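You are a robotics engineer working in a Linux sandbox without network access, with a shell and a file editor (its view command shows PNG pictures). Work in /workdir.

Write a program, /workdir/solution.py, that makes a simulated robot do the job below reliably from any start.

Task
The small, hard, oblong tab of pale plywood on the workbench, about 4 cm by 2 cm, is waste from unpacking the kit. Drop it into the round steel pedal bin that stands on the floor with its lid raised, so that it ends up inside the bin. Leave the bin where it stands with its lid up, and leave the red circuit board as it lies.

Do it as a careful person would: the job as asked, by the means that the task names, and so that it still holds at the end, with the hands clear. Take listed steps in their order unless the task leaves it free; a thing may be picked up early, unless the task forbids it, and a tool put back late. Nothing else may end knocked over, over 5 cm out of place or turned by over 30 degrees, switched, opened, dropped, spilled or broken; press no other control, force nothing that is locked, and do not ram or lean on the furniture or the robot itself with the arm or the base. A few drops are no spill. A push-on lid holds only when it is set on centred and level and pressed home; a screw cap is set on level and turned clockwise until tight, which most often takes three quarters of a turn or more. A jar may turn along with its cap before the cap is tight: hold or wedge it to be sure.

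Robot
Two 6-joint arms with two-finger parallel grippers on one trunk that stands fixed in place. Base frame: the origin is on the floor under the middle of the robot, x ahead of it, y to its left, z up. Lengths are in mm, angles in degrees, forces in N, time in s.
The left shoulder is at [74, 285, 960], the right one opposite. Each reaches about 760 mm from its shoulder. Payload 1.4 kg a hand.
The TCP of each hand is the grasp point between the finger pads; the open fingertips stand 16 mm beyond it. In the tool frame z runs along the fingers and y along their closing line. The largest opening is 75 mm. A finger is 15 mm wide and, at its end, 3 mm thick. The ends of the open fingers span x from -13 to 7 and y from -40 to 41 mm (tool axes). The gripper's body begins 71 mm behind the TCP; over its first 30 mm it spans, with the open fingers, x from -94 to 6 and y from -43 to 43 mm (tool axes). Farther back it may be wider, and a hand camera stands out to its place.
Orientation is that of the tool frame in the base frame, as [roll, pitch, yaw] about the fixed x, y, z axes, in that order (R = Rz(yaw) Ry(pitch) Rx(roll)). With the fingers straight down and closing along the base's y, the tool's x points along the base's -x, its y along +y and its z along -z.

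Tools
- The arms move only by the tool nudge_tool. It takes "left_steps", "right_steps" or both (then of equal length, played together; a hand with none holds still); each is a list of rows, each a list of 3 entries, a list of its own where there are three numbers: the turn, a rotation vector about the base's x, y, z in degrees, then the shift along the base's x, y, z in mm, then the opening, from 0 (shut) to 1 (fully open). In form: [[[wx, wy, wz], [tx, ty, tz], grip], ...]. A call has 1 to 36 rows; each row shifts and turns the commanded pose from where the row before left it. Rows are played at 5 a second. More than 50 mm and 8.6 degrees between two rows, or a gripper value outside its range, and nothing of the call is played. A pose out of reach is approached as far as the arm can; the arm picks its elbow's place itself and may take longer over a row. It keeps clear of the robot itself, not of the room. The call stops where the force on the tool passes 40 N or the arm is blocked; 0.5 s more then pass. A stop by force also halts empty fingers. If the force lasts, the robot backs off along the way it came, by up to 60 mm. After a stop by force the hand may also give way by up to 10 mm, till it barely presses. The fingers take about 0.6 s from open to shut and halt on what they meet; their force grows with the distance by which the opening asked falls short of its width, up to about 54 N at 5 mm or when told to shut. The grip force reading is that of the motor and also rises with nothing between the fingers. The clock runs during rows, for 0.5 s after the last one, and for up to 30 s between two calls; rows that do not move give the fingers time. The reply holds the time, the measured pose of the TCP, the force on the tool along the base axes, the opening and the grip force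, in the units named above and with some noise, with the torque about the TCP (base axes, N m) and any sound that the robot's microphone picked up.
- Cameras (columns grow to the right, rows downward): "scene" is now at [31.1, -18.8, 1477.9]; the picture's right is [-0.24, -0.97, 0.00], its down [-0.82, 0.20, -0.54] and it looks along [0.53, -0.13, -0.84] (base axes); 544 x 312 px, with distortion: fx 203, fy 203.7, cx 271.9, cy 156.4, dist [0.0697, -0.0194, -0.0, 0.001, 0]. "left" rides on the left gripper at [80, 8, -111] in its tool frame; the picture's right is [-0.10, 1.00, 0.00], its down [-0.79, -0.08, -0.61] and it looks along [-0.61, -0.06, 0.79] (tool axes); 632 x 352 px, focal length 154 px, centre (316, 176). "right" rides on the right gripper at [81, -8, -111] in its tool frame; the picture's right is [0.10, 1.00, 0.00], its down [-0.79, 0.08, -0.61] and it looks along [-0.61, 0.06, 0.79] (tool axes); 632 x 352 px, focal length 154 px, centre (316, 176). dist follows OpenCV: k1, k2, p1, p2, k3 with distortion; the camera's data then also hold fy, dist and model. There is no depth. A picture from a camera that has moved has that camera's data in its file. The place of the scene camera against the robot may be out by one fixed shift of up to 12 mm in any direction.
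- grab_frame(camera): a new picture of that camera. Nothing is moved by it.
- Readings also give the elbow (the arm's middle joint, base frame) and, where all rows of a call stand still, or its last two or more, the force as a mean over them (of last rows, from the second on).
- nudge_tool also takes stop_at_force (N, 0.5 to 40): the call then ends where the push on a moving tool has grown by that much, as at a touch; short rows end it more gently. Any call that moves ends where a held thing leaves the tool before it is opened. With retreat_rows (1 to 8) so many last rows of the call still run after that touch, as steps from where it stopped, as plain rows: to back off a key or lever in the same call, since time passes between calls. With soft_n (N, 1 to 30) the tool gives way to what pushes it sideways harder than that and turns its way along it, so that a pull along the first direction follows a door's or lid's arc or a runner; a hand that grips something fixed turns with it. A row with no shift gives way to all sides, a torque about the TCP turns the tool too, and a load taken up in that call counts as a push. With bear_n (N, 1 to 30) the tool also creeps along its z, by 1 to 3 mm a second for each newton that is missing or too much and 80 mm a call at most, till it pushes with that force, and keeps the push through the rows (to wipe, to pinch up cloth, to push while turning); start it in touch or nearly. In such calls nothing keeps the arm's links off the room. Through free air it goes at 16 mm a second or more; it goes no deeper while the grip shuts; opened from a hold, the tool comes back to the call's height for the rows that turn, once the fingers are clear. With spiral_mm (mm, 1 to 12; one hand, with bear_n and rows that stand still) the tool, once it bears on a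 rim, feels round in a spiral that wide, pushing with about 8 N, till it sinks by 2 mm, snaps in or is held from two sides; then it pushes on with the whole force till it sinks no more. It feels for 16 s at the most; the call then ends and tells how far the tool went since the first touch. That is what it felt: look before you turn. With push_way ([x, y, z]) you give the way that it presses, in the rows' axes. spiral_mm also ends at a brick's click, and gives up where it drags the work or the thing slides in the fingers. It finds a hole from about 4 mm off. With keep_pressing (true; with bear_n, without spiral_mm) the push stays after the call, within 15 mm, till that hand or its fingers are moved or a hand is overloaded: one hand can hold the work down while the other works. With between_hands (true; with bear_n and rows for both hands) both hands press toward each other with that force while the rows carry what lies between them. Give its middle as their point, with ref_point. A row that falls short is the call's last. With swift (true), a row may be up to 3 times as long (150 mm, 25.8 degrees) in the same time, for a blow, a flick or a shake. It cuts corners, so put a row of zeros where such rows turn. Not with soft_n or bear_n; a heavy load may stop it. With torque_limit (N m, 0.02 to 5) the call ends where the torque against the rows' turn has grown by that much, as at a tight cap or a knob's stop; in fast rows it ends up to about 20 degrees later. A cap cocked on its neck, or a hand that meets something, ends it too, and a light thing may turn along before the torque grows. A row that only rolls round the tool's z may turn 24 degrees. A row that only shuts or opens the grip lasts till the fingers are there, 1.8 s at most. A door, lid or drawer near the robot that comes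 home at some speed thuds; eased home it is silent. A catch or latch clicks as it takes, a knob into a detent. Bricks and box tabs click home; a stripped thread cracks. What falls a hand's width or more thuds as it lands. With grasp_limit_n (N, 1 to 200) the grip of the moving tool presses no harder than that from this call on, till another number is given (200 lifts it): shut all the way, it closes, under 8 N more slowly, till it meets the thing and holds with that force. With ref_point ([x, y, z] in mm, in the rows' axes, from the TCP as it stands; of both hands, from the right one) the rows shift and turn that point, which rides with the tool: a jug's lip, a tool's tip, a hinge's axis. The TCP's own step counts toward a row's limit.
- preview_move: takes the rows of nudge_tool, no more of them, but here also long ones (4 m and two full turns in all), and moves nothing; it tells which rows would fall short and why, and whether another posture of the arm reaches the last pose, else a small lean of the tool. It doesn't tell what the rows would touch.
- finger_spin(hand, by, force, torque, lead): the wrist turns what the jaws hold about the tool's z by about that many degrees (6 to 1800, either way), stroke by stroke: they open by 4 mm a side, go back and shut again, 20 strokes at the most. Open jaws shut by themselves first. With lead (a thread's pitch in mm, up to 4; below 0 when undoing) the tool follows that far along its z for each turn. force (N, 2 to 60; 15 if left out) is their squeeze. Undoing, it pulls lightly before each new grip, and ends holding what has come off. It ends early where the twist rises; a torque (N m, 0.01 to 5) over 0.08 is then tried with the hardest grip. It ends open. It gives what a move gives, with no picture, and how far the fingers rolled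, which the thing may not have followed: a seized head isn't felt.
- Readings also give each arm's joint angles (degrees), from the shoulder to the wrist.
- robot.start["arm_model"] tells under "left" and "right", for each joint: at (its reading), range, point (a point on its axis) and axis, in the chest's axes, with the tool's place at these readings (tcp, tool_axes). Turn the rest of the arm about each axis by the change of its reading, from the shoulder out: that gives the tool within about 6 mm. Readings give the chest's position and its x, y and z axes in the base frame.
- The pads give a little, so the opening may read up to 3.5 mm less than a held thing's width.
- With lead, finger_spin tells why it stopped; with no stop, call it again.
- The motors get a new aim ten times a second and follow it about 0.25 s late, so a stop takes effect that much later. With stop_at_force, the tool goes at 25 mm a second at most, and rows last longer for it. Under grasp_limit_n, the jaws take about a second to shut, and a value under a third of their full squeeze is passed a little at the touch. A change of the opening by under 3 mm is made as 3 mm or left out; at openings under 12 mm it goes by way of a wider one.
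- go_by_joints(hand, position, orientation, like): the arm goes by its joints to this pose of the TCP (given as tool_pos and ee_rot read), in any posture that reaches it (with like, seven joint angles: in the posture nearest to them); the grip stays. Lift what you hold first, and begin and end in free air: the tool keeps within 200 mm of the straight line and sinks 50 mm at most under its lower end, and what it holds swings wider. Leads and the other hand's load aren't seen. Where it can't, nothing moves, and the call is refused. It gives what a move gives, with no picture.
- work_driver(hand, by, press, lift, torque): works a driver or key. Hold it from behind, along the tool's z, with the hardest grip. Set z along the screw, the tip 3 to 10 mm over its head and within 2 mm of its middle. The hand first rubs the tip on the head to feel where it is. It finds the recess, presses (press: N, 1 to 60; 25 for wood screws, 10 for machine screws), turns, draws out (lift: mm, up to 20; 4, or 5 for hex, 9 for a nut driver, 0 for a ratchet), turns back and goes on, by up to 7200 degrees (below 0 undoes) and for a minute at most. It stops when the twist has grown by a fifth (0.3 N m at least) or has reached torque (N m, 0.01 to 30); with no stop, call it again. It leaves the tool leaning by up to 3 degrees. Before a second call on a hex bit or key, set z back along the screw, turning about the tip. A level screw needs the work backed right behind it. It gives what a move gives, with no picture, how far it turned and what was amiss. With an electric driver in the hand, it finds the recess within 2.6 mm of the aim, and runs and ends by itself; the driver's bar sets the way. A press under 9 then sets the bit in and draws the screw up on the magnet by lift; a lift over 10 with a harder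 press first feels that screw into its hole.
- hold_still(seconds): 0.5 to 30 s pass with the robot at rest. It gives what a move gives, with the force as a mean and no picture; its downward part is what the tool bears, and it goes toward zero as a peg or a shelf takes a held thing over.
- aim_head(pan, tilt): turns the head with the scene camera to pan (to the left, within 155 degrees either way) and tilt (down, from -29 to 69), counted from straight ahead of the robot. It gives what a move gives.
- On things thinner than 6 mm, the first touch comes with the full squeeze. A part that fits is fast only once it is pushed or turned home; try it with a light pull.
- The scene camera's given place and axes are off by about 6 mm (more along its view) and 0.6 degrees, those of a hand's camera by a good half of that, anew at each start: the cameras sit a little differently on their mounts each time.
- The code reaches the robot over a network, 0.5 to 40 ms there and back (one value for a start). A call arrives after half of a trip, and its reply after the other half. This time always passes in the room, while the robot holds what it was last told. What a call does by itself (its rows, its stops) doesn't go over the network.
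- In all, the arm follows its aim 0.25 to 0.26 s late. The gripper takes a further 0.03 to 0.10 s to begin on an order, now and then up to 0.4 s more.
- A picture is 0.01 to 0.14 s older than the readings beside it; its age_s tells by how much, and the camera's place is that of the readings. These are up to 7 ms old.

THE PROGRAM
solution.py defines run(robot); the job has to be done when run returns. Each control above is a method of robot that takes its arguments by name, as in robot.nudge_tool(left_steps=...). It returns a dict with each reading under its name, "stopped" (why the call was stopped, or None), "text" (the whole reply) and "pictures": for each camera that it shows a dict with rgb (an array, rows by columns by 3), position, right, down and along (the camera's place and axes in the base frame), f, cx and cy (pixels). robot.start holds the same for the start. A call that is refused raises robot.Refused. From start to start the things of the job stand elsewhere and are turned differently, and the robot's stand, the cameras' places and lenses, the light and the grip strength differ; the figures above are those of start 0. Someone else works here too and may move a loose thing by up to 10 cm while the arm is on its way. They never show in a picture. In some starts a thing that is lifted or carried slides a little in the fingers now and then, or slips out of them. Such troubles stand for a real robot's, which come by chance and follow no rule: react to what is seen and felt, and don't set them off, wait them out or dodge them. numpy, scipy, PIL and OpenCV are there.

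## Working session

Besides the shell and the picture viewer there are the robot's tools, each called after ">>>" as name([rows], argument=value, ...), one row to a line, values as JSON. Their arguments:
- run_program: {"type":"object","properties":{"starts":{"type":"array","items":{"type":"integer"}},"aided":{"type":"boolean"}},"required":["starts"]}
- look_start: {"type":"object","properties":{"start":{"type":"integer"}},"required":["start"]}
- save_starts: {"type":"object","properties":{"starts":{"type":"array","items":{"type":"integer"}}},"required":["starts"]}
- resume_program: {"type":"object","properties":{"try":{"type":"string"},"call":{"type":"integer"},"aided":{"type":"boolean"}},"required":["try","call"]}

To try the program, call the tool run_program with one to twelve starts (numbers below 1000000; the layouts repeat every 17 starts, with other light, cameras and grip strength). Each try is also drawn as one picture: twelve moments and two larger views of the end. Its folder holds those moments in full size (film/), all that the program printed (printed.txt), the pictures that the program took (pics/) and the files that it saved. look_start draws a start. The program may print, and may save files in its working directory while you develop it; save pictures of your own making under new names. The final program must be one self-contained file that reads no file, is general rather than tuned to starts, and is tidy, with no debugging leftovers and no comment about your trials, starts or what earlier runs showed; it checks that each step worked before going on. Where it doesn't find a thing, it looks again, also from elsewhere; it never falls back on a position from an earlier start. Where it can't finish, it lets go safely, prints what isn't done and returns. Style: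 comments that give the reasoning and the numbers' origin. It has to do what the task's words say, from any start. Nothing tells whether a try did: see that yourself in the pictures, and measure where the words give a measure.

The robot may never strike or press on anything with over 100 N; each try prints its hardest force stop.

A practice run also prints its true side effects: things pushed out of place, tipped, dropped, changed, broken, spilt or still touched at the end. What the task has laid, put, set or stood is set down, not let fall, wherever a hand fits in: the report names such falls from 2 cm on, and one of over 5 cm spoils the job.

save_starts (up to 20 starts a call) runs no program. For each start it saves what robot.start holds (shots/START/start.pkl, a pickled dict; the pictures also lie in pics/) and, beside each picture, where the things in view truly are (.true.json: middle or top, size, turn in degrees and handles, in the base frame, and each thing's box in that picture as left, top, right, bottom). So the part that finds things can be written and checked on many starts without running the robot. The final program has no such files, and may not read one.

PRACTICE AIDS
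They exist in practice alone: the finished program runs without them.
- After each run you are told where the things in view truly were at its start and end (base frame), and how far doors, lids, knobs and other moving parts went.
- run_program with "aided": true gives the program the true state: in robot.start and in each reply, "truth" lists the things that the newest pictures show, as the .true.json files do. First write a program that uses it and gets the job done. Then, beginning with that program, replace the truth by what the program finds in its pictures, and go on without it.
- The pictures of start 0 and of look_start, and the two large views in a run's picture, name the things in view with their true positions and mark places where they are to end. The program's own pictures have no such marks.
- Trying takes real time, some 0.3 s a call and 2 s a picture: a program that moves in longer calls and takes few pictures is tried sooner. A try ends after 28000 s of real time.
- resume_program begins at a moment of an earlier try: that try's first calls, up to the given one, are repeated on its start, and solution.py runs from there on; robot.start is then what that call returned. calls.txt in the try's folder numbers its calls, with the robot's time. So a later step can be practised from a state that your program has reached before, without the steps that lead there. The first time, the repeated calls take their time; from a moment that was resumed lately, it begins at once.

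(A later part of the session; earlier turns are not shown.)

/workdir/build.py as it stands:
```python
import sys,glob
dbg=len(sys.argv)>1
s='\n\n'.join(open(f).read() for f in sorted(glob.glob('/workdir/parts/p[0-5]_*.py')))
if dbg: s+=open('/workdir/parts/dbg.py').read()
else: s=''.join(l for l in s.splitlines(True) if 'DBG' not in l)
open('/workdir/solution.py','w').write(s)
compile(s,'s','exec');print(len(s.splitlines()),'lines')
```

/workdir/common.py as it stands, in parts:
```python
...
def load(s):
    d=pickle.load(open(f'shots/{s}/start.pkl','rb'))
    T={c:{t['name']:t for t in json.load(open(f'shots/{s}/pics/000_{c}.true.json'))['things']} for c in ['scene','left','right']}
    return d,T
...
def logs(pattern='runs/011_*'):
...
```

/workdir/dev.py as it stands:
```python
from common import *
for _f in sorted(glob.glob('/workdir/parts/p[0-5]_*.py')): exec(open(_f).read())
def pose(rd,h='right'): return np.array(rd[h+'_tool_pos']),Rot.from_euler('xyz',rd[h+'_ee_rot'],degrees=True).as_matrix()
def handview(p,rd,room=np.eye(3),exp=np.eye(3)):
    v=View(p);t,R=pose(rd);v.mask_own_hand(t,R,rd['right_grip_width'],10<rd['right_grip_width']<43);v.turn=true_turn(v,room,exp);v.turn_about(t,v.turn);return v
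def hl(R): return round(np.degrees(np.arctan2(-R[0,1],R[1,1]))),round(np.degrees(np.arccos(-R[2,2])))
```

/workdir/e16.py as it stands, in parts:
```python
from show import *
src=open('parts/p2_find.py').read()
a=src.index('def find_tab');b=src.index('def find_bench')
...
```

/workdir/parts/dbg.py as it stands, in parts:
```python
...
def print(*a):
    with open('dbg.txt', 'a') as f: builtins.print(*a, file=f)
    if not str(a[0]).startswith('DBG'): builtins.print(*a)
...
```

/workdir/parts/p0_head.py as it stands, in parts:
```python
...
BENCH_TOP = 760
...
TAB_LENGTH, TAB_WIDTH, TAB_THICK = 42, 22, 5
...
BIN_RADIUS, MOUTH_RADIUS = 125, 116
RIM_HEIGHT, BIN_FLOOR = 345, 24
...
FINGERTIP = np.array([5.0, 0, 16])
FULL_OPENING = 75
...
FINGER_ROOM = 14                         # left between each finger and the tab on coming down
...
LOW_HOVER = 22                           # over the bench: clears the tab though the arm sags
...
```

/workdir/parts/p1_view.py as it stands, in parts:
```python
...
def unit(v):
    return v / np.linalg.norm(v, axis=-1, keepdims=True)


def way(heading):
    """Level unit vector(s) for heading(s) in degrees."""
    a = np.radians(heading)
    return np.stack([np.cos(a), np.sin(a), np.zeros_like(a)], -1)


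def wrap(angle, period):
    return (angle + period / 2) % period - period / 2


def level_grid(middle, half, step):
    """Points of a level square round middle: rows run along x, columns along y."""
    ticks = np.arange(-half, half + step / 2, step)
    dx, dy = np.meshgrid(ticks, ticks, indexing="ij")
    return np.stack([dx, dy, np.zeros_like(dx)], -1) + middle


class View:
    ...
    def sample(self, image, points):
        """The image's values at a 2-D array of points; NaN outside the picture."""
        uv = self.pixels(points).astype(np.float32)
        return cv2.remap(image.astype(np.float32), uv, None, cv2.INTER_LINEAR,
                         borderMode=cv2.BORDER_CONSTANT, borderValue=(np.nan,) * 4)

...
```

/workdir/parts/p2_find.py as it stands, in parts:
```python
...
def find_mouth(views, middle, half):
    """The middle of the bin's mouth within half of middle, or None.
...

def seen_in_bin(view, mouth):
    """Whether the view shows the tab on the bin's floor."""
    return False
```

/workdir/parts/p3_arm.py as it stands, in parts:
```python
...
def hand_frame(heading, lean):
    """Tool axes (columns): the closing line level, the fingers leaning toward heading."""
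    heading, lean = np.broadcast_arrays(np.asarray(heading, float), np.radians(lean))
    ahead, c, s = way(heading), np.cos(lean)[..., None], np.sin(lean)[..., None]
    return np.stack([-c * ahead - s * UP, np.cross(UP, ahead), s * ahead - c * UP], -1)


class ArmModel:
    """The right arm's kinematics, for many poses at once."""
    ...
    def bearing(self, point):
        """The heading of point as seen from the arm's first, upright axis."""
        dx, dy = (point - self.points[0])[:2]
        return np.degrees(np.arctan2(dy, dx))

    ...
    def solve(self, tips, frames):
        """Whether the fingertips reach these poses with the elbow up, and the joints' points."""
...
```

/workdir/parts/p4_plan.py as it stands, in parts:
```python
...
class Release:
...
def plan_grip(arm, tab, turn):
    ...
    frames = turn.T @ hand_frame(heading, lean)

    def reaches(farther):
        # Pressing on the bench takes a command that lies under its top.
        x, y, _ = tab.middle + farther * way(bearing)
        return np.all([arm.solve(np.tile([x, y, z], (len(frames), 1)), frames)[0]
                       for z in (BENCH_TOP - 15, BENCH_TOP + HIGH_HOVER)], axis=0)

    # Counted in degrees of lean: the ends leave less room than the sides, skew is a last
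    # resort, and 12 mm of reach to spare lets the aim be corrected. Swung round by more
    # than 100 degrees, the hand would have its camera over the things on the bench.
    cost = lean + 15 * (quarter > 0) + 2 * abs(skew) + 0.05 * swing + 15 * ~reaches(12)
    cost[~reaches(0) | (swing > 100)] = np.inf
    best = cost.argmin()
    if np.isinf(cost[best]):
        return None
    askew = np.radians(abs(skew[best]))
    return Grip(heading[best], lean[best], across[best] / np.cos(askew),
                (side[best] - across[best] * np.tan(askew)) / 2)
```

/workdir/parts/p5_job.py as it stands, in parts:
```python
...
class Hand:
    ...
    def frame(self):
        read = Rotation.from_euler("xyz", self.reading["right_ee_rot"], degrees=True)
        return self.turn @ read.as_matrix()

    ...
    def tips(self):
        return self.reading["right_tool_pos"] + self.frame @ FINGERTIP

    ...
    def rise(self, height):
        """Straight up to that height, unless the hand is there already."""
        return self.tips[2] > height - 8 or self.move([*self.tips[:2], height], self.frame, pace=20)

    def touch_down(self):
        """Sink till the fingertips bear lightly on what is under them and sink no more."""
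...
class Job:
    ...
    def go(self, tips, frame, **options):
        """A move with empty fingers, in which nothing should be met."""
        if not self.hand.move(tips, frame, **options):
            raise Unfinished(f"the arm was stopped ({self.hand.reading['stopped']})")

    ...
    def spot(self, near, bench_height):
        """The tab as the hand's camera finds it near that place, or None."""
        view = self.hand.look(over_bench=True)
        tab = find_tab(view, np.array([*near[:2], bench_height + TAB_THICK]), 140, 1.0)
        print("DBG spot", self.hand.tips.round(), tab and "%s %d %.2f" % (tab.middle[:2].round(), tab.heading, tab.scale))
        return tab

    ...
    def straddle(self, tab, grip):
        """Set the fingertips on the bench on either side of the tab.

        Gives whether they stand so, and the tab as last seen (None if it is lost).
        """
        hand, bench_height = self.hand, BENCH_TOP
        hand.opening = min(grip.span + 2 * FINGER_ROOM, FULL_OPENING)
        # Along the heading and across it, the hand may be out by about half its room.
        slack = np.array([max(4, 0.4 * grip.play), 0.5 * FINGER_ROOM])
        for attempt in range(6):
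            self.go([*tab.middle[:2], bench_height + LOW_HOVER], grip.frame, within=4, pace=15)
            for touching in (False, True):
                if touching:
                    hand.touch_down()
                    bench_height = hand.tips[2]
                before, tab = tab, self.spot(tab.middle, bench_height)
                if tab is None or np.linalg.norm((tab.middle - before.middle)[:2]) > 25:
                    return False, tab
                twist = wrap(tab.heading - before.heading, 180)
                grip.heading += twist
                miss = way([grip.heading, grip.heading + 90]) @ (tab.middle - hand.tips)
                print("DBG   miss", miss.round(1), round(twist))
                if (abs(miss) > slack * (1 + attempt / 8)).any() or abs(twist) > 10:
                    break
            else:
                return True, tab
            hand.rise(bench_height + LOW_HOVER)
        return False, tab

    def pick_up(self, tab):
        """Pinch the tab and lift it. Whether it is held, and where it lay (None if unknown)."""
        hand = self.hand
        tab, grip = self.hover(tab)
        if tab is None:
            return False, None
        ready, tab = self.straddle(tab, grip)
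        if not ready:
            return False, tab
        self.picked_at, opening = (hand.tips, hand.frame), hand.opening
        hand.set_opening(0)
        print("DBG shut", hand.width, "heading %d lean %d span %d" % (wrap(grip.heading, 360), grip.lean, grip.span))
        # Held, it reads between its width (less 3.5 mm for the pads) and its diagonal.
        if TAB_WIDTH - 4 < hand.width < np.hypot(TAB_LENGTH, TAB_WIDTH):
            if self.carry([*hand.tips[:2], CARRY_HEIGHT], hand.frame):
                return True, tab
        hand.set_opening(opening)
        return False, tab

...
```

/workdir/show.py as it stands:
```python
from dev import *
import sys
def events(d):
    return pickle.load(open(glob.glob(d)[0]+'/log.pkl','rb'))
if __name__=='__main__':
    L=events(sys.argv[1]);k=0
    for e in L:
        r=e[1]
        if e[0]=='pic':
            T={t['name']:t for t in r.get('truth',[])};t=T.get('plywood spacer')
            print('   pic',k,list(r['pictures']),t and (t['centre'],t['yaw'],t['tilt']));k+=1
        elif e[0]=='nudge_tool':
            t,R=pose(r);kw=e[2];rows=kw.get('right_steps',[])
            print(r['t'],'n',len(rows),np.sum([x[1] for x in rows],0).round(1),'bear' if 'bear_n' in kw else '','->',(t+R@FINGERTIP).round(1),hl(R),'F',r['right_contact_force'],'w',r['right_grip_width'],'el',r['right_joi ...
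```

>>> run_program(starts=[29], aided=true)

```text
start 29: the program ran to its end; ended at 43 s after 31 calls; force stops 0; side effects: none; picture: runs/016_start29/film.png
truly, at the start (base frame, mm): plywood spacer middle [556.0, -45.0, 762.0], turned -41.0 degrees; pedal bin middle [397.0, -164.0, 172.0], turned -174.0 degrees; heater board middle [578.0, 123.0, 761.0], turned -113.0 degrees
truly, at the end (base frame, mm): plywood spacer middle [378.0, -164.0, 26.0], turned -67.0 degrees; pedal bin middle [397.0, -164.0, 172.0], turned -174.0 degrees; heater board middle [578.0, 123.0, 761.0], turned -113.0 degrees; hot plate dial middle [742.0, 28.0, 812.0], turned to 0.0 degrees (shut 0.0, open 240.0)
truly, parts that move: pedal bin lid turns from 0 (shut) to 94 (open) degrees: 94 at the start, 94 to 94 on the way, 94 at the end; hot plate dial turns from 0 (shut) to 240 (open) degrees: 0 at the start, 0 to 0 on the way, 0 at the end; hot plate switch slides from 0 (shut) to 12 (open) mm: 0 at the start, 0 to 0 on the way, 0 at the end; pedal turns from 0 (shut) to 6 (open) degrees: -0 at the start, -0 to -0 on the way, -0 at the end
Not done, dropping the tab into the bin: the tab has left the bench but is not seen in the bin.
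```

>>> run_program(starts=[200,201,202,203,204,205,206,207,208,209,210,211], aided=true)

```text
start 200: the program ran to its end; ended at 45 s after 32 calls; force stops 0; side effects: none; picture: runs/017_start200/film.png
truly, at the start (base frame, mm): plywood spacer middle [459.0, -71.0, 762.0], turned 167.0 degrees; pedal bin middle [530.0, -380.0, 172.0], turned -175.0 degrees; heater board middle [611.0, 47.0, 761.0], turned 6.0 degrees; brass wool tip cleaner middle [735.0, 355.0, 781.0], turned -90.0 degrees; solder wick reel middle [733.0, 244.0, 764.0], turned -80.0 degrees; iron rest middle [790.0, 435.0, 793.0], turned -90.0 degrees
truly, at the end (base frame, mm): plywood spacer middle [534.0, -383.0, 26.0], turned 169.0 degrees; pedal bin middle [530.0, -380.0, 172.0], turned -175.0 degrees; heater board middle [611.0, 47.0, 761.0], turned 6.0 degrees; brass wool tip cleaner middle [735.0, 355.0, 781.0], turned -90.0 degrees; solder wick reel middle [733.0, 244.0, 764.0], turned -80.0 degrees; iron rest middle [790.0, 435.0, 793.0], turned -90.0 degrees; hot plate dial middle [742.0, -22.0, 812.0], turned to 0.0 degrees (shut 0.0, open 240.0)
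truly, parts that move: pedal bin lid turns from 0 (shut) to 94 (open) degrees: 94 at the start, 94 to 94 on the way, 94 at the end; hot plate dial turns from 0 (shut) to 240 (open) degrees: 0 at the start, 0 to 0 on the way, 0 at the end; hot plate switch slides from 0 (shut) to 12 (open) mm: 0 at the start, 0 to 0 on the way, 0 at the end; pedal turns from 0 (shut) to 6 (open) degrees: -0 at the start, -0 to -0 on the way, -0 at the end
Not done, dropping the tab into the bin: the tab has left the bench but is not seen in the bin.

start 201: the program ran to its end; ended at 53 s after 36 calls; force stops 0; side effects: none; picture: runs/017_start201/film.png
truly, at the start (base frame, mm): plywood spacer middle [495.0, -45.0, 762.0], turned -87.0 degrees; pedal bin middle [451.0, -387.0, 172.0], turned 25.0 degrees; heater board middle [553.0, 241.0, 761.0], turned -165.0 degrees; brass wool tip cleaner middle [685.0, 405.0, 781.0], turned -90.0 degrees; solder wick reel middle [683.0, 294.0, 764.0], turned -80.0 degrees; iron rest middle [740.0, 485.0, 793.0], turned -90.0 degrees; flux jar lid middle [700.0, 180.0, 792.0], turned -90.0 degrees; flux jar middle [700.0, 180.0, 777.0], turned -90.0 degrees; hot plate switch middle [676.0, 110.0, 812.0], slid to 0.0 (shut 0.0, open 12.0)
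truly, at the end (base frame, mm): plywood spacer middle [457.0, -387.0, 26.0], turned -102.0 degrees; pedal bin middle [451.0, -387.0, 172.0], turned 25.0 degrees; heater board middle [553.0, 241.0, 761.0], turned -165.0 degrees; brass wool tip cleaner middle [685.0, 405.0, 781.0], turned -90.0 degrees; solder wick reel middle [683.0, 294.0, 764.0], turned -80.0 degrees; iron rest middle [740.0, 485.0, 793.0], turned -90.0 degrees; flux jar lid middle [700.0, 180.0, 792.0], turned -90.0 degrees; flux jar middle [700.0, 180.0, 777.0], turned -90.0 degrees; hot plate switch middle [676.0, 110.0, 812.0], slid to 0.0 (shut 0.0, open 12.0)
truly, parts that move: hot plate switch slides from 0 (shut) to 12 (open) mm: 0 at the start, 0 to 0 on the way, 0 at the end; pedal bin lid turns from 0 (shut) to 94 (open) degrees: 94 at the start, 94 to 94 on the way, 94 at the end; hot plate dial turns from 0 (shut) to 240 (open) degrees: 0 at the start, 0 to 0 on the way, 0 at the end; pedal turns from 0 (shut) to 6 (open) degrees: -0 at the start, -0 to -0 on the way, -0 at the end
Not done, dropping the tab into the bin: the tab has left the bench but is not seen in the bin.

start 202: the program ran to its end; ended at 44 s after 31 calls; force stops 0; side effects: none; picture: runs/017_start202/film.png
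truly, at the start (base frame, mm): plywood spacer middle [407.0, -72.0, 762.0], turned 148.0 degrees; pedal bin middle [475.0, -296.0, 172.0], turned -17.0 degrees; heater board middle [455.0, 144.0, 761.0], turned 9.0 degrees; hot plate switch middle [676.0, 60.0, 812.0], slid to 0.0 (shut 0.0, open 12.0)
truly, at the end (base frame, mm): plywood spacer middle [478.0, -296.0, 26.0], turned -179.0 degrees; pedal bin middle [475.0, -296.0, 172.0], turned -17.0 degrees; heater board middle [455.0, 144.0, 761.0], turned 9.0 degrees; hot plate dial middle [692.0, -22.0, 812.0], turned to 0.0 degrees (shut 0.0, open 240.0); hot plate switch middle [676.0, 60.0, 812.0], slid to 0.0 (shut 0.0, open 12.0); reflow hot plate middle [760.0, 10.0, 792.0], turned -90.0 degrees; brass wool tip cleaner middle [685.0, 355.0, 781.0], turned -90.0 degrees
truly, parts that move: hot plate switch slides from 0 (shut) to 12 (open) mm: 0 at the start, 0 to 0 on the way, 0 at the end; hot plate dial turns from 0 (shut) to 240 (open) degrees: 0 at the start, 0 to 0 on the way, 0 at the end; pedal bin lid turns from 0 (shut) to 94 (open) degrees: 94 at the start, 94 to 94 on the way, 94 at the end; pedal turns from 0 (shut) to 6 (open) degrees: -0 at the start, -0 to -0 on the way, -0 at the end
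Not done, dropping the tab into the bin: the tab has left the bench but is not seen in the bin.

start 203: the program ran to its end; ended at 43 s after 32 calls; force stops 0; side effects: none; picture: runs/017_start203/film.png
truly, at the start (base frame, mm): plywood spacer middle [571.0, -101.0, 762.0], turned 95.0 degrees; pedal bin middle [469.0, -407.0, 172.0], turned -141.0 degrees; heater board middle [531.0, 35.0, 761.0], turned 153.0 degrees; brass wool tip cleaner middle [735.0, 355.0, 781.0], turned -90.0 degrees; solder wick reel middle [733.0, 244.0, 764.0], turned -80.0 degrees; iron rest middle [790.0, 435.0, 793.0], turned -90.0 degrees; flux jar lid middle [750.0, 130.0, 792.0], turned -90.0 degrees
truly, at the end (base frame, mm): plywood spacer middle [471.0, -408.0, 26.0], turned 75.0 degrees; pedal bin middle [469.0, -407.0, 172.0], turned -141.0 degrees; heater board middle [531.0, 35.0, 761.0], turned 153.0 degrees; brass wool tip cleaner middle [735.0, 355.0, 781.0], turned -90.0 degrees; solder wick reel middle [733.0, 244.0, 764.0], turned -80.0 degrees; iron rest middle [790.0, 435.0, 793.0], turned -90.0 degrees; flux jar lid middle [750.0, 130.0, 792.0], turned -90.0 degrees
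truly, parts that move: pedal bin lid turns from 0 (shut) to 94 (open) degrees: 94 at the start, 94 to 94 on the way, 94 at the end; hot plate dial turns from 0 (shut) to 240 (open) degrees: 0 at the start, 0 to 0 on the way, 0 at the end; hot plate switch slides from 0 (shut) to 12 (open) mm: 0 at the start, 0 to 0 on the way, 0 at the end; pedal turns from 0 (shut) to 6 (open) degrees: -0 at the start, -0 to -0 on the way, -0 at the end
Not done, dropping the tab into the bin: the tab has left the bench but is not seen in the bin.

start 204: the program ran to its end; ended at 73 s after 56 calls; force stops 0; side effects: none; picture: runs/017_start204/film.png
truly, at the start (base frame, mm): plywood spacer middle [514.0, -68.0, 762.0], turned -85.0 degrees; pedal bin middle [435.0, -324.0, 172.0], turned -13.0 degrees; heater board middle [483.0, 113.0, 761.0], turned -171.0 degrees; brass wool tip cleaner middle [685.0, 355.0, 781.0], turned -90.0 degrees; solder wick reel middle [683.0, 244.0, 764.0], turned -80.0 degrees; iron rest middle [740.0, 435.0, 793.0], turned -90.0 degrees; flux jar lid middle [700.0, 130.0, 792.0], turned -90.0 degrees; flux jar middle [700.0, 130.0, 777.0], turned -90.0 degrees; solder reel middle [771.0, 509.0, 774.0], turned -168.0 degrees
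truly, at the end (base frame, mm): plywood spacer middle [441.0, -326.0, 26.0], turned -90.0 degrees; pedal bin middle [435.0, -324.0, 172.0], turned -13.0 degrees; heater board middle [483.0, 113.0, 761.0], turned -171.0 degrees; brass wool tip cleaner middle [685.0, 355.0, 781.0], turned -90.0 degrees; solder wick reel middle [683.0, 244.0, 764.0], turned -80.0 degrees; iron rest middle [740.0, 435.0, 793.0], turned -90.0 degrees; hot plate dial middle [692.0, -22.0, 812.0], turned to 0.0 degrees (shut 0.0, open 240.0); flux jar lid middle [700.0, 130.0, 792.0], turned -90.0 degrees; flux jar middle [700.0, 130.0, 777.0], turned -90.0 degrees; solder reel middle [771.0, 509.0, 774.0], turned -168.0 degrees
truly, parts that move: pedal bin lid turns from 0 (shut) to 94 (open) degrees: 94 at the start, 94 to 94 on the way, 94 at the end; hot plate dial turns from 0 (shut) to 240 (open) degrees: 0 at the start, 0 to 0 on the way, 0 at the end; hot plate switch slides from 0 (shut) to 12 (open) mm: 0 at the start, 0 to 0 on the way, 0 at the end; pedal turns from 0 (shut) to 6 (open) degrees: -0 at the start, -0 to -0 on the way, -0 at the end
Not done, dropping the tab into the bin: the tab has left the bench but is not seen in the bin.

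start 205: the program ran to its end; ended at 64 s after 46 calls; force stops 0; side effects: none; picture: runs/017_start205/film.png
truly, at the start (base frame, mm): plywood spacer middle [571.0, -53.0, 762.0], turned 82.0 degrees; pedal bin middle [475.0, -389.0, 172.0], turned -140.0 degrees; heater board middle [511.0, 86.0, 761.0], turned -43.0 degrees; brass wool tip cleaner middle [735.0, 405.0, 781.0], turned -90.0 degrees; solder wick reel middle [733.0, 294.0, 764.0], turned -80.0 degrees; iron rest middle [790.0, 485.0, 793.0], turned -90.0 degrees; flux jar lid middle [750.0, 180.0, 792.0], turned -90.0 degrees; flux jar middle [750.0, 180.0, 777.0], turned -90.0 degrees
truly, at the end (base frame, mm): plywood spacer middle [489.0, -392.0, 26.0], turned -13.0 degrees; pedal bin middle [475.0, -389.0, 172.0], turned -140.0 degrees; heater board middle [511.0, 86.0, 761.0], turned -43.0 degrees; brass wool tip cleaner middle [735.0, 405.0, 781.0], turned -90.0 degrees; solder wick reel middle [733.0, 294.0, 764.0], turned -80.0 degrees; iron rest middle [790.0, 485.0, 793.0], turned -90.0 degrees; flux jar lid middle [750.0, 180.0, 792.0], turned -90.0 degrees; flux jar middle [750.0, 180.0, 777.0], turned -90.0 degrees
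truly, parts that move: pedal bin lid turns from 0 (shut) to 94 (open) degrees: 94 at the start, 94 to 94 on the way, 94 at the end; hot plate dial turns from 0 (shut) to 240 (open) degrees: 0 at the start, 0 to 0 on the way, 0 at the end; hot plate switch slides from 0 (shut) to 12 (open) mm: 0 at the start, 0 to 0 on the way, 0 at the end; pedal turns from 0 (shut) to 6 (open) degrees: -0 at the start, -0 to -0 on the way, -0 at the end
Not done, dropping the tab into the bin: the tab has left the bench but is not seen in the bin.

start 206: the program ran to its end; ended at 42 s after 31 calls; force stops 0; side effects: none; picture: runs/017_start206/film.png
truly, at the start (base frame, mm): plywood spacer middle [440.0, 39.0, 762.0], turned -11.0 degrees; pedal bin middle [470.0, -221.0, 172.0], turned -138.0 degrees; heater board middle [562.0, 209.0, 761.0], turned 126.0 degrees; brass wool tip cleaner middle [685.0, 405.0, 781.0], turned -90.0 degrees
truly, at the end (base frame, mm): plywood spacer middle [473.0, -219.0, 26.0], turned 11.0 degrees; pedal bin middle [470.0, -221.0, 172.0], turned -138.0 degrees; heater board middle [562.0, 209.0, 761.0], turned 126.0 degrees; hot plate dial middle [692.0, 28.0, 812.0], turned to 0.0 degrees (shut 0.0, open 240.0); reflow hot plate middle [760.0, 60.0, 792.0], turned -90.0 degrees; brass wool tip cleaner middle [685.0, 405.0, 781.0], turned -90.0 degrees
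truly, parts that move: hot plate dial turns from 0 (shut) to 240 (open) degrees: 0 at the start, 0 to 0 on the way, 0 at the end; pedal bin lid turns from 0 (shut) to 94 (open) degrees: 94 at the start, 94 to 94 on the way, 94 at the end; hot plate switch slides from 0 (shut) to 12 (open) mm: 0 at the start, 0 to 0 on the way, 0 at the end; pedal turns from 0 (shut) to 6 (open) degrees: -0 at the start, -0 to -0 on the way, -0 at the end
Not done, dropping the tab into the bin: the tab has left the bench but is not seen in the bin.

start 207: the program ran to its end; ended at 44 s after 32 calls; force stops 0; side effects: none; picture: runs/017_start207/film.png
truly, at the start (base frame, mm): plywood spacer middle [508.0, -98.0, 762.0], turned 152.0 degrees; pedal bin middle [459.0, -371.0, 172.0], turned 97.0 degrees; heater board middle [584.0, 79.0, 761.0], turned 173.0 degrees; brass wool tip cleaner middle [735.0, 355.0, 781.0], turned -90.0 degrees; solder wick reel middle [733.0, 244.0, 764.0], turned -80.0 degrees; iron rest middle [790.0, 435.0, 793.0], turned -90.0 degrees; flux jar lid middle [750.0, 130.0, 792.0], turned -90.0 degrees
truly, at the end (base frame, mm): plywood spacer middle [461.0, -368.0, 26.0], turned 126.0 degrees; pedal bin middle [459.0, -371.0, 172.0], turned 97.0 degrees; heater board middle [584.0, 79.0, 761.0], turned 173.0 degrees; brass wool tip cleaner middle [735.0, 355.0, 781.0], turned -90.0 degrees; solder wick reel middle [733.0, 244.0, 764.0], turned -80.0 degrees; iron rest middle [790.0, 435.0, 793.0], turned -90.0 degrees; flux jar lid middle [750.0, 130.0, 792.0], turned -90.0 degrees
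truly, parts that move: pedal bin lid turns from 0 (shut) to 94 (open) degrees: 94 at the start, 94 to 94 on the way, 94 at the end; hot plate dial turns from 0 (shut) to 240 (open) degrees: 0 at the start, 0 to 0 on the way, 0 at the end; hot plate switch slides from 0 (shut) to 12 (open) mm: 0 at the start, 0 to 0 on the way, 0 at the end; pedal turns from 0 (shut) to 6 (open) degrees: -0 at the start, -0 to -0 on the way, -0 at the end
Not done, dropping the tab into the bin: the tab has left the bench but is not seen in the bin.

start 208: the program ran to its end; ended at 48 s after 36 calls; force stops 0; side effects: none; picture: runs/017_start208/film.png
truly, at the start (base frame, mm): plywood spacer middle [525.0, -55.0, 762.0], turned -117.0 degrees; pedal bin middle [355.0, -350.0, 172.0], turned -7.0 degrees; heater board middle [473.0, 107.0, 761.0], turned 31.0 degrees; brass wool tip cleaner middle [685.0, 405.0, 781.0], turned -90.0 degrees; solder wick reel middle [683.0, 294.0, 764.0], turned -80.0 degrees; iron rest middle [740.0, 485.0, 793.0], turned -90.0 degrees; flux jar lid middle [700.0, 180.0, 792.0], turned -90.0 degrees; flux jar middle [700.0, 180.0, 777.0], turned -90.0 degrees; hot plate switch middle [676.0, 110.0, 812.0], slid to 0.0 (shut 0.0, open 12.0)
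truly, at the end (base frame, mm): plywood spacer middle [360.0, -351.0, 26.0], turned 170.0 degrees; pedal bin middle [355.0, -350.0, 172.0], turned -7.0 degrees; heater board middle [473.0, 107.0, 761.0], turned 31.0 degrees; brass wool tip cleaner middle [685.0, 405.0, 781.0], turned -90.0 degrees; solder wick reel middle [683.0, 294.0, 764.0], turned -80.0 degrees; iron rest middle [740.0, 485.0, 793.0], turned -90.0 degrees; flux jar lid middle [700.0, 180.0, 792.0], turned -90.0 degrees; flux jar middle [700.0, 180.0, 777.0], turned -90.0 degrees; hot plate switch middle [676.0, 110.0, 812.0], slid to 0.0 (shut 0.0, open 12.0)
truly, parts that move: hot plate switch slides from 0 (shut) to 12 (open) mm: 0 at the start, 0 to 0 on the way, 0 at the end; pedal bin lid turns from 0 (shut) to 94 (open) degrees: 94 at the start, 94 to 94 on the way, 94 at the end; hot plate dial turns from 0 (shut) to 240 (open) degrees: 0 at the start, 0 to 0 on the way, 0 at the end; pedal turns from 0 (shut) to 6 (open) degrees: -0 at the start, -0 to -0 on the way, -0 at the end
Not done, dropping the tab into the bin: the tab has left the bench but is not seen in the bin.

start 209: the program ran to its end; ended at 59 s after 45 calls; force stops 0; side effects: none; picture: runs/017_start209/film.png
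truly, at the start (base frame, mm): plywood spacer middle [483.0, -31.0, 762.0], turned 145.0 degrees; pedal bin middle [467.0, -325.0, 172.0], turned -58.0 degrees; heater board middle [511.0, 247.0, 761.0], turned -39.0 degrees
truly, at the end (base frame, mm): plywood spacer middle [481.0, -331.0, 26.0], turned 145.0 degrees; pedal bin middle [467.0, -325.0, 172.0], turned -58.0 degrees; heater board middle [511.0, 247.0, 761.0], turned -39.0 degrees
truly, parts that move: pedal bin lid turns from 0 (shut) to 94 (open) degrees: 94 at the start, 94 to 94 on the way, 94 at the end; hot plate dial turns from 0 (shut) to 240 (open) degrees: 0 at the start, 0 to 0 on the way, 0 at the end; hot plate switch slides from 0 (shut) to 12 (open) mm: 0 at the start, 0 to 0 on the way, 0 at the end; pedal turns from 0 (shut) to 6 (open) degrees: -0 at the start, -0 to -0 on the way, -0 at the end
Not done, dropping the tab into the bin: the tab has left the bench but is not seen in the bin.

start 210: the program ran to its end; ended at 52 s after 39 calls; force stops 0; side effects: none; picture: runs/017_start210/film.png
truly, at the start (base frame, mm): plywood spacer middle [511.0, -70.0, 762.0], turned -154.0 degrees; pedal bin middle [443.0, -385.0, 172.0], turned -78.0 degrees; heater board middle [619.0, 222.0, 761.0], turned 44.0 degrees
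truly, at the end (base frame, mm): plywood spacer middle [456.0, -388.0, 26.0], turned 167.0 degrees; pedal bin middle [443.0, -385.0, 172.0], turned -78.0 degrees; heater board middle [619.0, 222.0, 761.0], turned 44.0 degrees
truly, parts that move: pedal bin lid turns from 0 (shut) to 94 (open) degrees: 94 at the start, 94 to 94 on the way, 94 at the end; hot plate dial turns from 0 (shut) to 240 (open) degrees: 0 at the start, 0 to 0 on the way, 0 at the end; hot plate switch slides from 0 (shut) to 12 (open) mm: 0 at the start, 0 to 0 on the way, 0 at the end; pedal turns from 0 (shut) to 6 (open) degrees: -0 at the start, -0 to -0 on the way, -0 at the end
Not done, dropping the tab into the bin: the tab has left the bench but is not seen in the bin.

start 211: the program ran to its end; ended at 48 s after 33 calls; force stops 0; side effects: none; picture: runs/017_start211/film.png
truly, at the start (base frame, mm): plywood spacer middle [497.0, 10.0, 762.0], turned 71.0 degrees; pedal bin middle [515.0, -256.0, 172.0], turned 122.0 degrees; heater board middle [636.0, 167.0, 761.0], turned 35.0 degrees
truly, at the end (base frame, mm): plywood spacer middle [514.0, -256.0, 26.0], turned -40.0 degrees; pedal bin middle [515.0, -256.0, 172.0], turned 122.0 degrees; heater board middle [636.0, 167.0, 761.0], turned 35.0 degrees; hot plate dial middle [792.0, 78.0, 812.0], turned to 0.0 degrees (shut 0.0, open 240.0)
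truly, parts that move: pedal bin lid turns from 0 (shut) to 94 (open) degrees: 94 at the start, 94 to 94 on the way, 94 at the end; hot plate dial turns from 0 (shut) to 240 (open) degrees: 0 at the start, 0 to 0 on the way, 0 at the end; hot plate switch slides from 0 (shut) to 12 (open) mm: 0 at the start, 0 to 0 on the way, 0 at the end; pedal turns from 0 (shut) to 6 (open) degrees: -0 at the start, -0 to -0 on the way, -0 at the end
Not done, dropping the tab into the bin: the tab has left the bench but is not seen in the bin.
```

```bash
cd /workdir && for s in 204 205 209; do echo == $s; cut -c5- runs/017_start$s/dbg.txt | head -n -1 | tr '\n' ';'; echo; done; grep -h shut runs/017_*/dbg.txt | cut -c10- | tr '\n' ';'; grep -h release runs/017_*/dbg.txt | cut -c12- | tr '\n' ';'
cat > e17.py <<'E'
from show import *
import sys
def binviews(pat):
    for d in sorted(glob.glob(pat)):
        out=[]
        for dd,k,c,p,rd,T in logs(d):
            if c!='right' or 'pedal bin' not in T: continue
            t,R=pose(rd);b=np.array(T['pedal bin']['centre'])
            if np.linalg.norm(t[:2]-b[:2])>45 or t[2]>850 or t[2]<780: continue
            v=handview(p,rd);m=find_mouth([v],np.r_[b[:2],345.],60)
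            tab=T.get('plywood spacer');inside=bool(tab and tab['centre'][2]<100)
            out.append((d[-3:],k,v,m,inside))
        yield out
if __name__=='__main__':
    ims=[]
    for out in binviews('runs/01[67]_*'):
        col=[]
        for tag,k,v,m,inside in (out[0],out[-1]):
            g=level_grid(np.r_[m[:2],28.],130,2.6)
            top=np.nan_to_num(v.sample(v.rgb,g));b=cv2.GaussianBlur(top,(0,0),2.5)
            c=np.median(b[30:70,30:70].reshape(-1,3),0)
            y=((b[...,0]/c[0]+b[...,1]/c[1])/2-b[...,2]/c[2])
            col+=[np.clip(top*90/c.mean(),0,255),np.dstack([np.clip(80+500*y,0,255)]*3)]
        ims.append(np.vstack(col))
    cv2.imwrite('pics/m.png',np.hstack(ims)[...,::-1])
E
python3 e17.py
```

```text
== 204
search [526. -63. 765.];bin [ 436. -327.  345.] 75.0 115 47;spot [528. -66. 860.] [516. -65.] 93 1.00;spot [519. -63. 786.] [515. -64.] 93 1.01;  miss [-4.  -0.8] -1;spot [519. -62. 761.] [514. -64.] 92 1.00;  miss [-5.2 -1.8] -1;spot [517. -62. 786.] [517. -64.] 94 1.02;  miss [-0.9 -1.8] 2;spot [522. -59. 761.] [514. -64.] 92 1.00;  miss [-7.9 -4.6] -2;spot [516. -63. 788.] [516. -65.] 92 1.01;  miss [ 0.2 -1.7] 0;spot [522. -59. 761.] [514. -65.] 92 1.00;  miss [-7.7 -5.6] 0;spot [513. -66. 784.] [517. -66.] 93 1.01;  miss [ 3.4 -0.9] 0;spot [518. -63. 761.] [515. -66.] 92 1.00;  miss [-3.1 -3.4] -1;shut 40.8 heading 2 lean 20 span 42;mouth [ 437. -325.  345.] 40.8;release [ 444. -326.  390.] thud;
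== 205
search [581. -59. 765.];bin [ 472. -393.  345.] 312.0 171 34;spot [584. -64. 862.] [572. -50.] 82 1.03;spot [575. -49. 786.] [569. -40.] 82 1.08;  miss [7.4 7.7] 0;spot [567. -41. 778.] [571. -34.] 83 1.11;  miss [ 6.9 -3. ] 2;spot [575. -37. 764.] [568. -54.] 81 0.97;  miss [-17.1   4.8] -2;spot [567. -54. 787.] [571. -49.] 83 1.04;  miss [ 5. -3.] 2;spot [571. -52. 763.] [569. -53.] 82 1.01;  miss [-1.9  2.4] -2;shut 20.4 heading 82 lean 45 span 22;mouth [ 475. -390.  345.] 20.4;release [ 481. -392.  392.] thud;
== 209
search [499. -29. 765.];bin [ 472. -323.  345.] 33.0 148 64;spot [501. -33. 861.] [489. -32.] 145 1.00;spot [491. -30. 785.] [566. -68.] 149 1.00;spot [565. -62. 863.] [570. -72.] 150 1.01;spot [573. -74. 784.] [569. -71.] 153 1.03;  miss [-4.6  0.5] 3;spot [576. -73. 762.] [561. -69.] 155 0.99;  miss [-15.5  -2.4] 2;spot [560. -67. 786.] [567. -66.] 155 1.02;  miss [5.4 3.8] 0;spot [564. -64. 762.] [561. -65.] 156 0.99;  miss [-2.4 -1.8] 1;shut 20.5 heading -23 lean 35 span 22;mouth [ 470. -328.  345.] 20.5;release [ 480. -329.  390.] thud;
20.4 heading -13 lean 5 span 22;40.4 heading 7 lean 30 span 42;20.4 heading -33 lean 5 span 22;40.6 heading -5 lean 25 span 42;40.8 heading 2 lean 20 span 42;20.4 heading 82 lean 45 span 22;20.5 heading -12 lean 20 span 22;20.4 heading -26 lean 10 span 22;20.5 heading 67 lean 5 span 22;20.5 heading -23 lean 35 span 22;20.5 heading 33 lean 35 span 22;20.4 heading 69 lean 20 span 22; [ 540. -387.  394.] thud; [ 457. -391.  390.] thud; [ 480. -297.  390.] thud; [ 473. -406.  390.] thud; [ 444. -326.  390.] thud; [ 481. -392.  392.] thud; [ 481. -215.  390.] thud; [ 460. -369.  388.] thud; [ 364. -356.  388.] thud; [ 480. -329.  390.] thud; [ 449. -384.  391.] thud; [ 518. -255.  389.] thud;[ WARN:0@1.836] global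 loadsave.cpp:1063 imwrite_ Unsupported depth image for selected encoder is fallbacked to CV_8U.
```

View /workdir/pics/m.png

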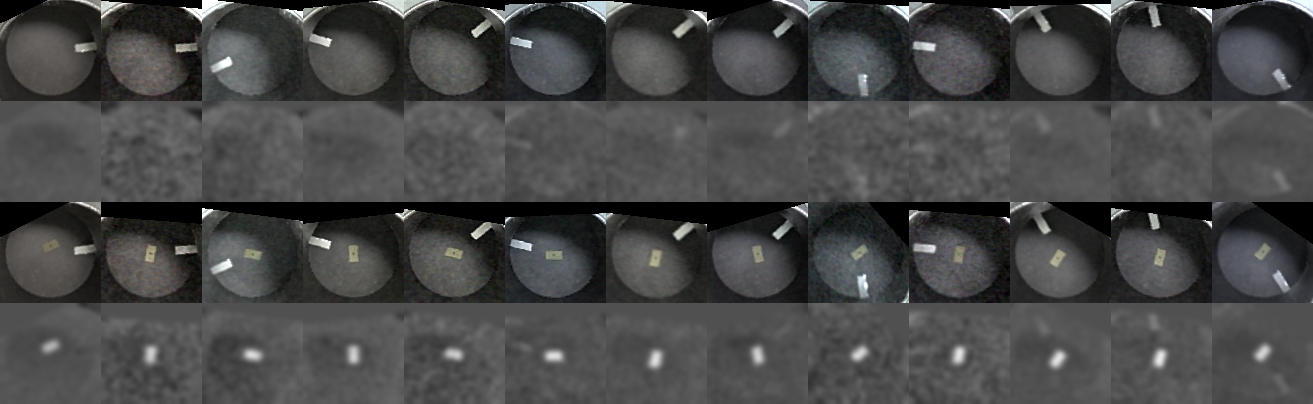

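```bash
cd /workdir && python3 - <<'E'
s=open('parts/p2_find.py').read()
a=s.index('def seen_in_bin')
s=s[:a]+'''def seen_in_bin(view, mouth):
    """Whether a view from above the mouth shows the tab on the bin's floor."""
    middle = np.array([*mouth[:2], BIN_FLOOR + TAB_THICK])
    grid = level_grid(middle, 130, 2.5)
    top = view.sample(view.rgb, grid)
    floor = np.isfinite(top).all(-1) & (np.linalg.norm(grid - middle, axis=-1) < MOUTH_RADIUS - 10)
    if not floor.any():
        return False
    colour = np.median(top[floor], axis=0) + 1e-3
    ratio = cv2.GaussianBlur(np.where(floor[..., None], top / colour, 1), (0, 0), 2.5)
    # All else in there is grey: yellow less blue stays under 0.1, and is near 0.3 on the tab.
    yellow = ratio[..., :2].mean(-1) - ratio[..., 2]
    print("DBG yellow %.2f" % yellow.max())
    return yellow.max() > 0.16
'''
open('parts/p2_find.py','w').write(s)

s=open('parts/p4_plan.py').read()
a=s.index("    # Counted in degrees of lean");b=s.index("    cost[~reaches(0)")
s=s[:a]+'''    # Much lean gives a grazing view and much skew an unsure hold, so both count squared.
    # The ends leave less room than the sides, and 12 mm of spare reach lets the aim be
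    # corrected. Swung by over 100 degrees, the hand has its camera over the bench's things.
    cost = lean ** 2 / 30 + skew ** 2 / 10 + 15 * (quarter > 0) + 15 * ~reaches(12) + swing / 20
'''+s[b:]
open('parts/p4_plan.py','w').write(s)

s=open('parts/p5_job.py').read()
a=s.index("        hand, bench_height = self.hand, BENCH_TOP");b=s.index("    def pick_up")
s=s[:a]+'''        hand, bench_height = self.hand, BENCH_TOP
        hand.opening = min(grip.span + 2 * FINGER_ROOM, FULL_OPENING)
        # As it sinks, the soft arm slides outward by 0 to 6 mm, so it starts 3 mm short.
        aim = tab.middle - 3 * way(self.arm.bearing(tab.middle))
        self.go([*aim[:2], bench_height + LOW_HOVER], grip.frame, within=5, pace=15)
        seen = self.spot(tab.middle, bench_height)
        if seen is None or np.linalg.norm((seen.middle - tab.middle)[:2]) > 25:
            return False, seen
        # This view grazes the bench. Till its height is felt, only the sideways aim is good.
        sideways = grip.frame[:, 1]
        aim = aim + sideways * ((seen.middle - tab.middle) @ sideways)
        # Along the heading and across it, the hand may be out by about half its room.
        slack = np.array([max(5, 0.45 * grip.play), 0.55 * FINGER_ROOM])
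        for attempt in range(5):
            if attempt or np.linalg.norm((aim - hand.tips)[:2]) > 5:
                self.go([*aim[:2], bench_height + LOW_HOVER], grip.frame, within=3)
            came_from = hand.tips
            hand.touch_down()
            bench_height = hand.tips[2]
            before, tab = tab, self.spot(tab.middle, bench_height)
            if tab is None or np.linalg.norm((tab.middle - before.middle)[:2]) > 25:
                return False, tab
            twist = wrap(tab.heading - before.heading, 180)
            grip.heading += twist
            miss = way([grip.heading, grip.heading + 90]) @ (tab.middle - hand.tips)
            print("DBG   miss", miss.round(1), round(twist), "drift", (hand.tips - came_from).round(1))
            if (abs(miss) < slack * (1 + attempt / 8)).all() and abs(twist) < 12:
                return True, tab
            aim = came_from + tab.middle - hand.tips
            hand.rise(bench_height + LOW_HOVER)
        return False, tab

'''+s[b:]
open('parts/p5_job.py','w').write(s)
E
python3 build.py dbg
python3 - <<'E'
from e17 import *
for out in binviews('runs/01[67]_*'):
    for tag,k,v,m,inside in out: seen_in_bin(v,m)
E
python3 - <<'E'
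from show import *
dr=[]
for d in sorted(glob.glob('runs/01[467]_*')):
    L=[e for e in events(d) if e[0]=='nudge_tool']
    i=1
    while i<len(L):
        if 'bear_n' in L[i][2]:
            j=i
            while 'bear_n' in L[j+1][2]: j+=1
            a,b=[pose(L[x][1]) for x in(i-1,j)];a=a[0]+a[1]@FINGERTIP;b=b[0]+b[1]@FINGERTIP
            u=unit(b[:2]-[60,-300]);dr.append(((b-a)[:2]@u,(b-a)[:2]@[-u[1],u[0]],j-i+1,b[2]));i=j
        i+=1
print(np.round(dr,1).T)
E
```

```text
970 lines
DBG yellow 0.03
DBG yellow 0.03
DBG yellow 0.22
DBG yellow 0.07
DBG yellow 0.06
DBG yellow 0.31
DBG yellow 0.05
DBG yellow 0.05
DBG yellow 0.35
DBG yellow 0.03
DBG yellow 0.04
DBG yellow 0.28
DBG yellow 0.06
DBG yellow 0.06
DBG yellow 0.30
DBG yellow 0.04
DBG yellow 0.06
DBG yellow 0.34
DBG yellow 0.07
DBG yellow 0.07
DBG yellow 0.33
DBG yellow 0.06
DBG yellow 0.07
DBG yellow 0.30
DBG yellow 0.10
DBG yellow 0.09
DBG yellow 0.38
DBG yellow 0.07
DBG yellow 0.05
DBG yellow 0.33
DBG yellow 0.07
DBG yellow 0.07
DBG yellow 0.33
DBG yellow 0.09
DBG yellow 0.10
DBG yellow 0.35
DBG yellow 0.09
DBG yellow 0.11
DBG yellow 0.33
[[ 1.200e+00  2.600e+00  5.900e+00 -3.500e+00  2.600e+00 -4.000e-01
   4.700e+00  4.400e+00  5.300e+00  1.300e+00  6.000e-01  2.000e-01
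   1.700e+00 -1.500e+00 -1.000e-01  5.400e+00  6.500e+00  5.200e+00
   8.200e+00  4.400e+00  1.500e+00  2.700e+00  1.700e+00  2.400e+00
   4.600e+00 -1.100e+00  1.100e+00]
 [-0.000e+00  8.000e-01  0.000e+00 -1.000e-01  7.000e-01 -5.000e-01
   1.100e+00 -4.000e-01  4.000e-01 -4.000e-01  2.000e-01 -5.000e-01
   5.000e-01  2.000e-01  1.200e+00  9.000e-01  7.000e-01  6.000e-01
  -5.000e-01 -0.000e+00  6.000e-01  2.000e-01 -0.000e+00 -0.000e+00
   1.000e+00 -1.000e-01  1.000e-01]
 [ 1.000e+00  1.000e+00  1.000e+00  1.000e+00  1.000e+00  1.000e+00
   1.000e+00  1.000e+00  1.000e+00  2.000e+00  2.000e+00  2.000e+00
   2.000e+00  2.000e+00  2.000e+00  3.000e+00  3.000e+00  3.000e+00
   3.000e+00  3.000e+00  2.000e+00  2.000e+00  2.000e+00  2.000e+00
   3.000e+00  2.000e+00  2.000e+00]
 [ 7.595e+02  7.731e+02  7.660e+02  7.602e+02  7.722e+02  7.591e+02
   7.674e+02  7.682e+02  7.592e+02  7.593e+02  7.622e+02  7.639e+02
   7.604e+02  7.594e+02  7.608e+02  7.608e+02  7.608e+02  7.610e+02
   7.637e+02  7.632e+02  7.643e+02  7.603e+02  7.632e+02  7.623e+02
   7.622e+02  7.527e+02  7.657e+02]]
```

```bash
cd /workdir && python3 - <<'E'
from dev import *
for s in range(17):
    d,T=load(s);print(s,np.round(d['left_tool_pos']).astype(int),np.round(d['right_tool_pos']).astype(int),np.round(d['right_ee_rot']).astype(int),end=' | ')
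print()
arm=ArmModel(d)
for lean in(35,40,45):
    o=[]
    for z in(745,760,850):
        r=np.arange(560,720,2.);T=np.array([60,-300,z])+r[:,None]*way(25.)
        ok=arm.solve(T,np.tile(hand_frame(25,lean),(len(r),1,1)))[0];o.append(r[ok].max())
    print(lean,o)
E
```

```text
0 [270  28 989] [ 277 -325  995] [ 180    0 -180] | 1 [309 372 961] [ 366 -372  922] [ 180    0 -180] | 2 [365 466 921] [ 346 -272  922] [-180    0 -180] | 3 [400 385 916] [ 305 -323 1017] [ 180    0 -180] | 4 [401 394 916] [ 282 -357 1014] [ 180    1 -180] | 5 [306 382 952] [ 356 -319  921] [ 180    0 -180] | 6 [402 389 921] [ 304 -370  921] [ 180   -1 -180] | 7 [377 457 918] [ 372 -256  953] [ 180    0 -180] | 8 [380 438 922] [ 288 -269  987] [180   0 180] | 9 [326  66 923] [ 296 -260 1024] [180   0 180] | 10 [400 391 937] [ 365 -416  921] [ 180    0 -180] | 11 [389 423 917] [ 294 -262 1010] [180   0 180] | 12 [328  57 923] [ 298 -258  966] [180   0 180] | 13 [311 365 952] [ 274 -284  975] [180   0 180] | 14 [311 365 946] [ 294 -321  983] [ 180    0 -180] | 15 [272  17 950] [ 299 -299  921] [ 180    0 -180] | 16 [314 360 944] [ 322 -441  958] [180   0 180] | 
35 [np.float64(636.0), np.float64(636.0), np.float64(620.0)]
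40 [np.float64(658.0), np.float64(656.0), np.float64(644.0)]
45 [np.float64(676.0), np.float64(676.0), np.float64(666.0)]
```

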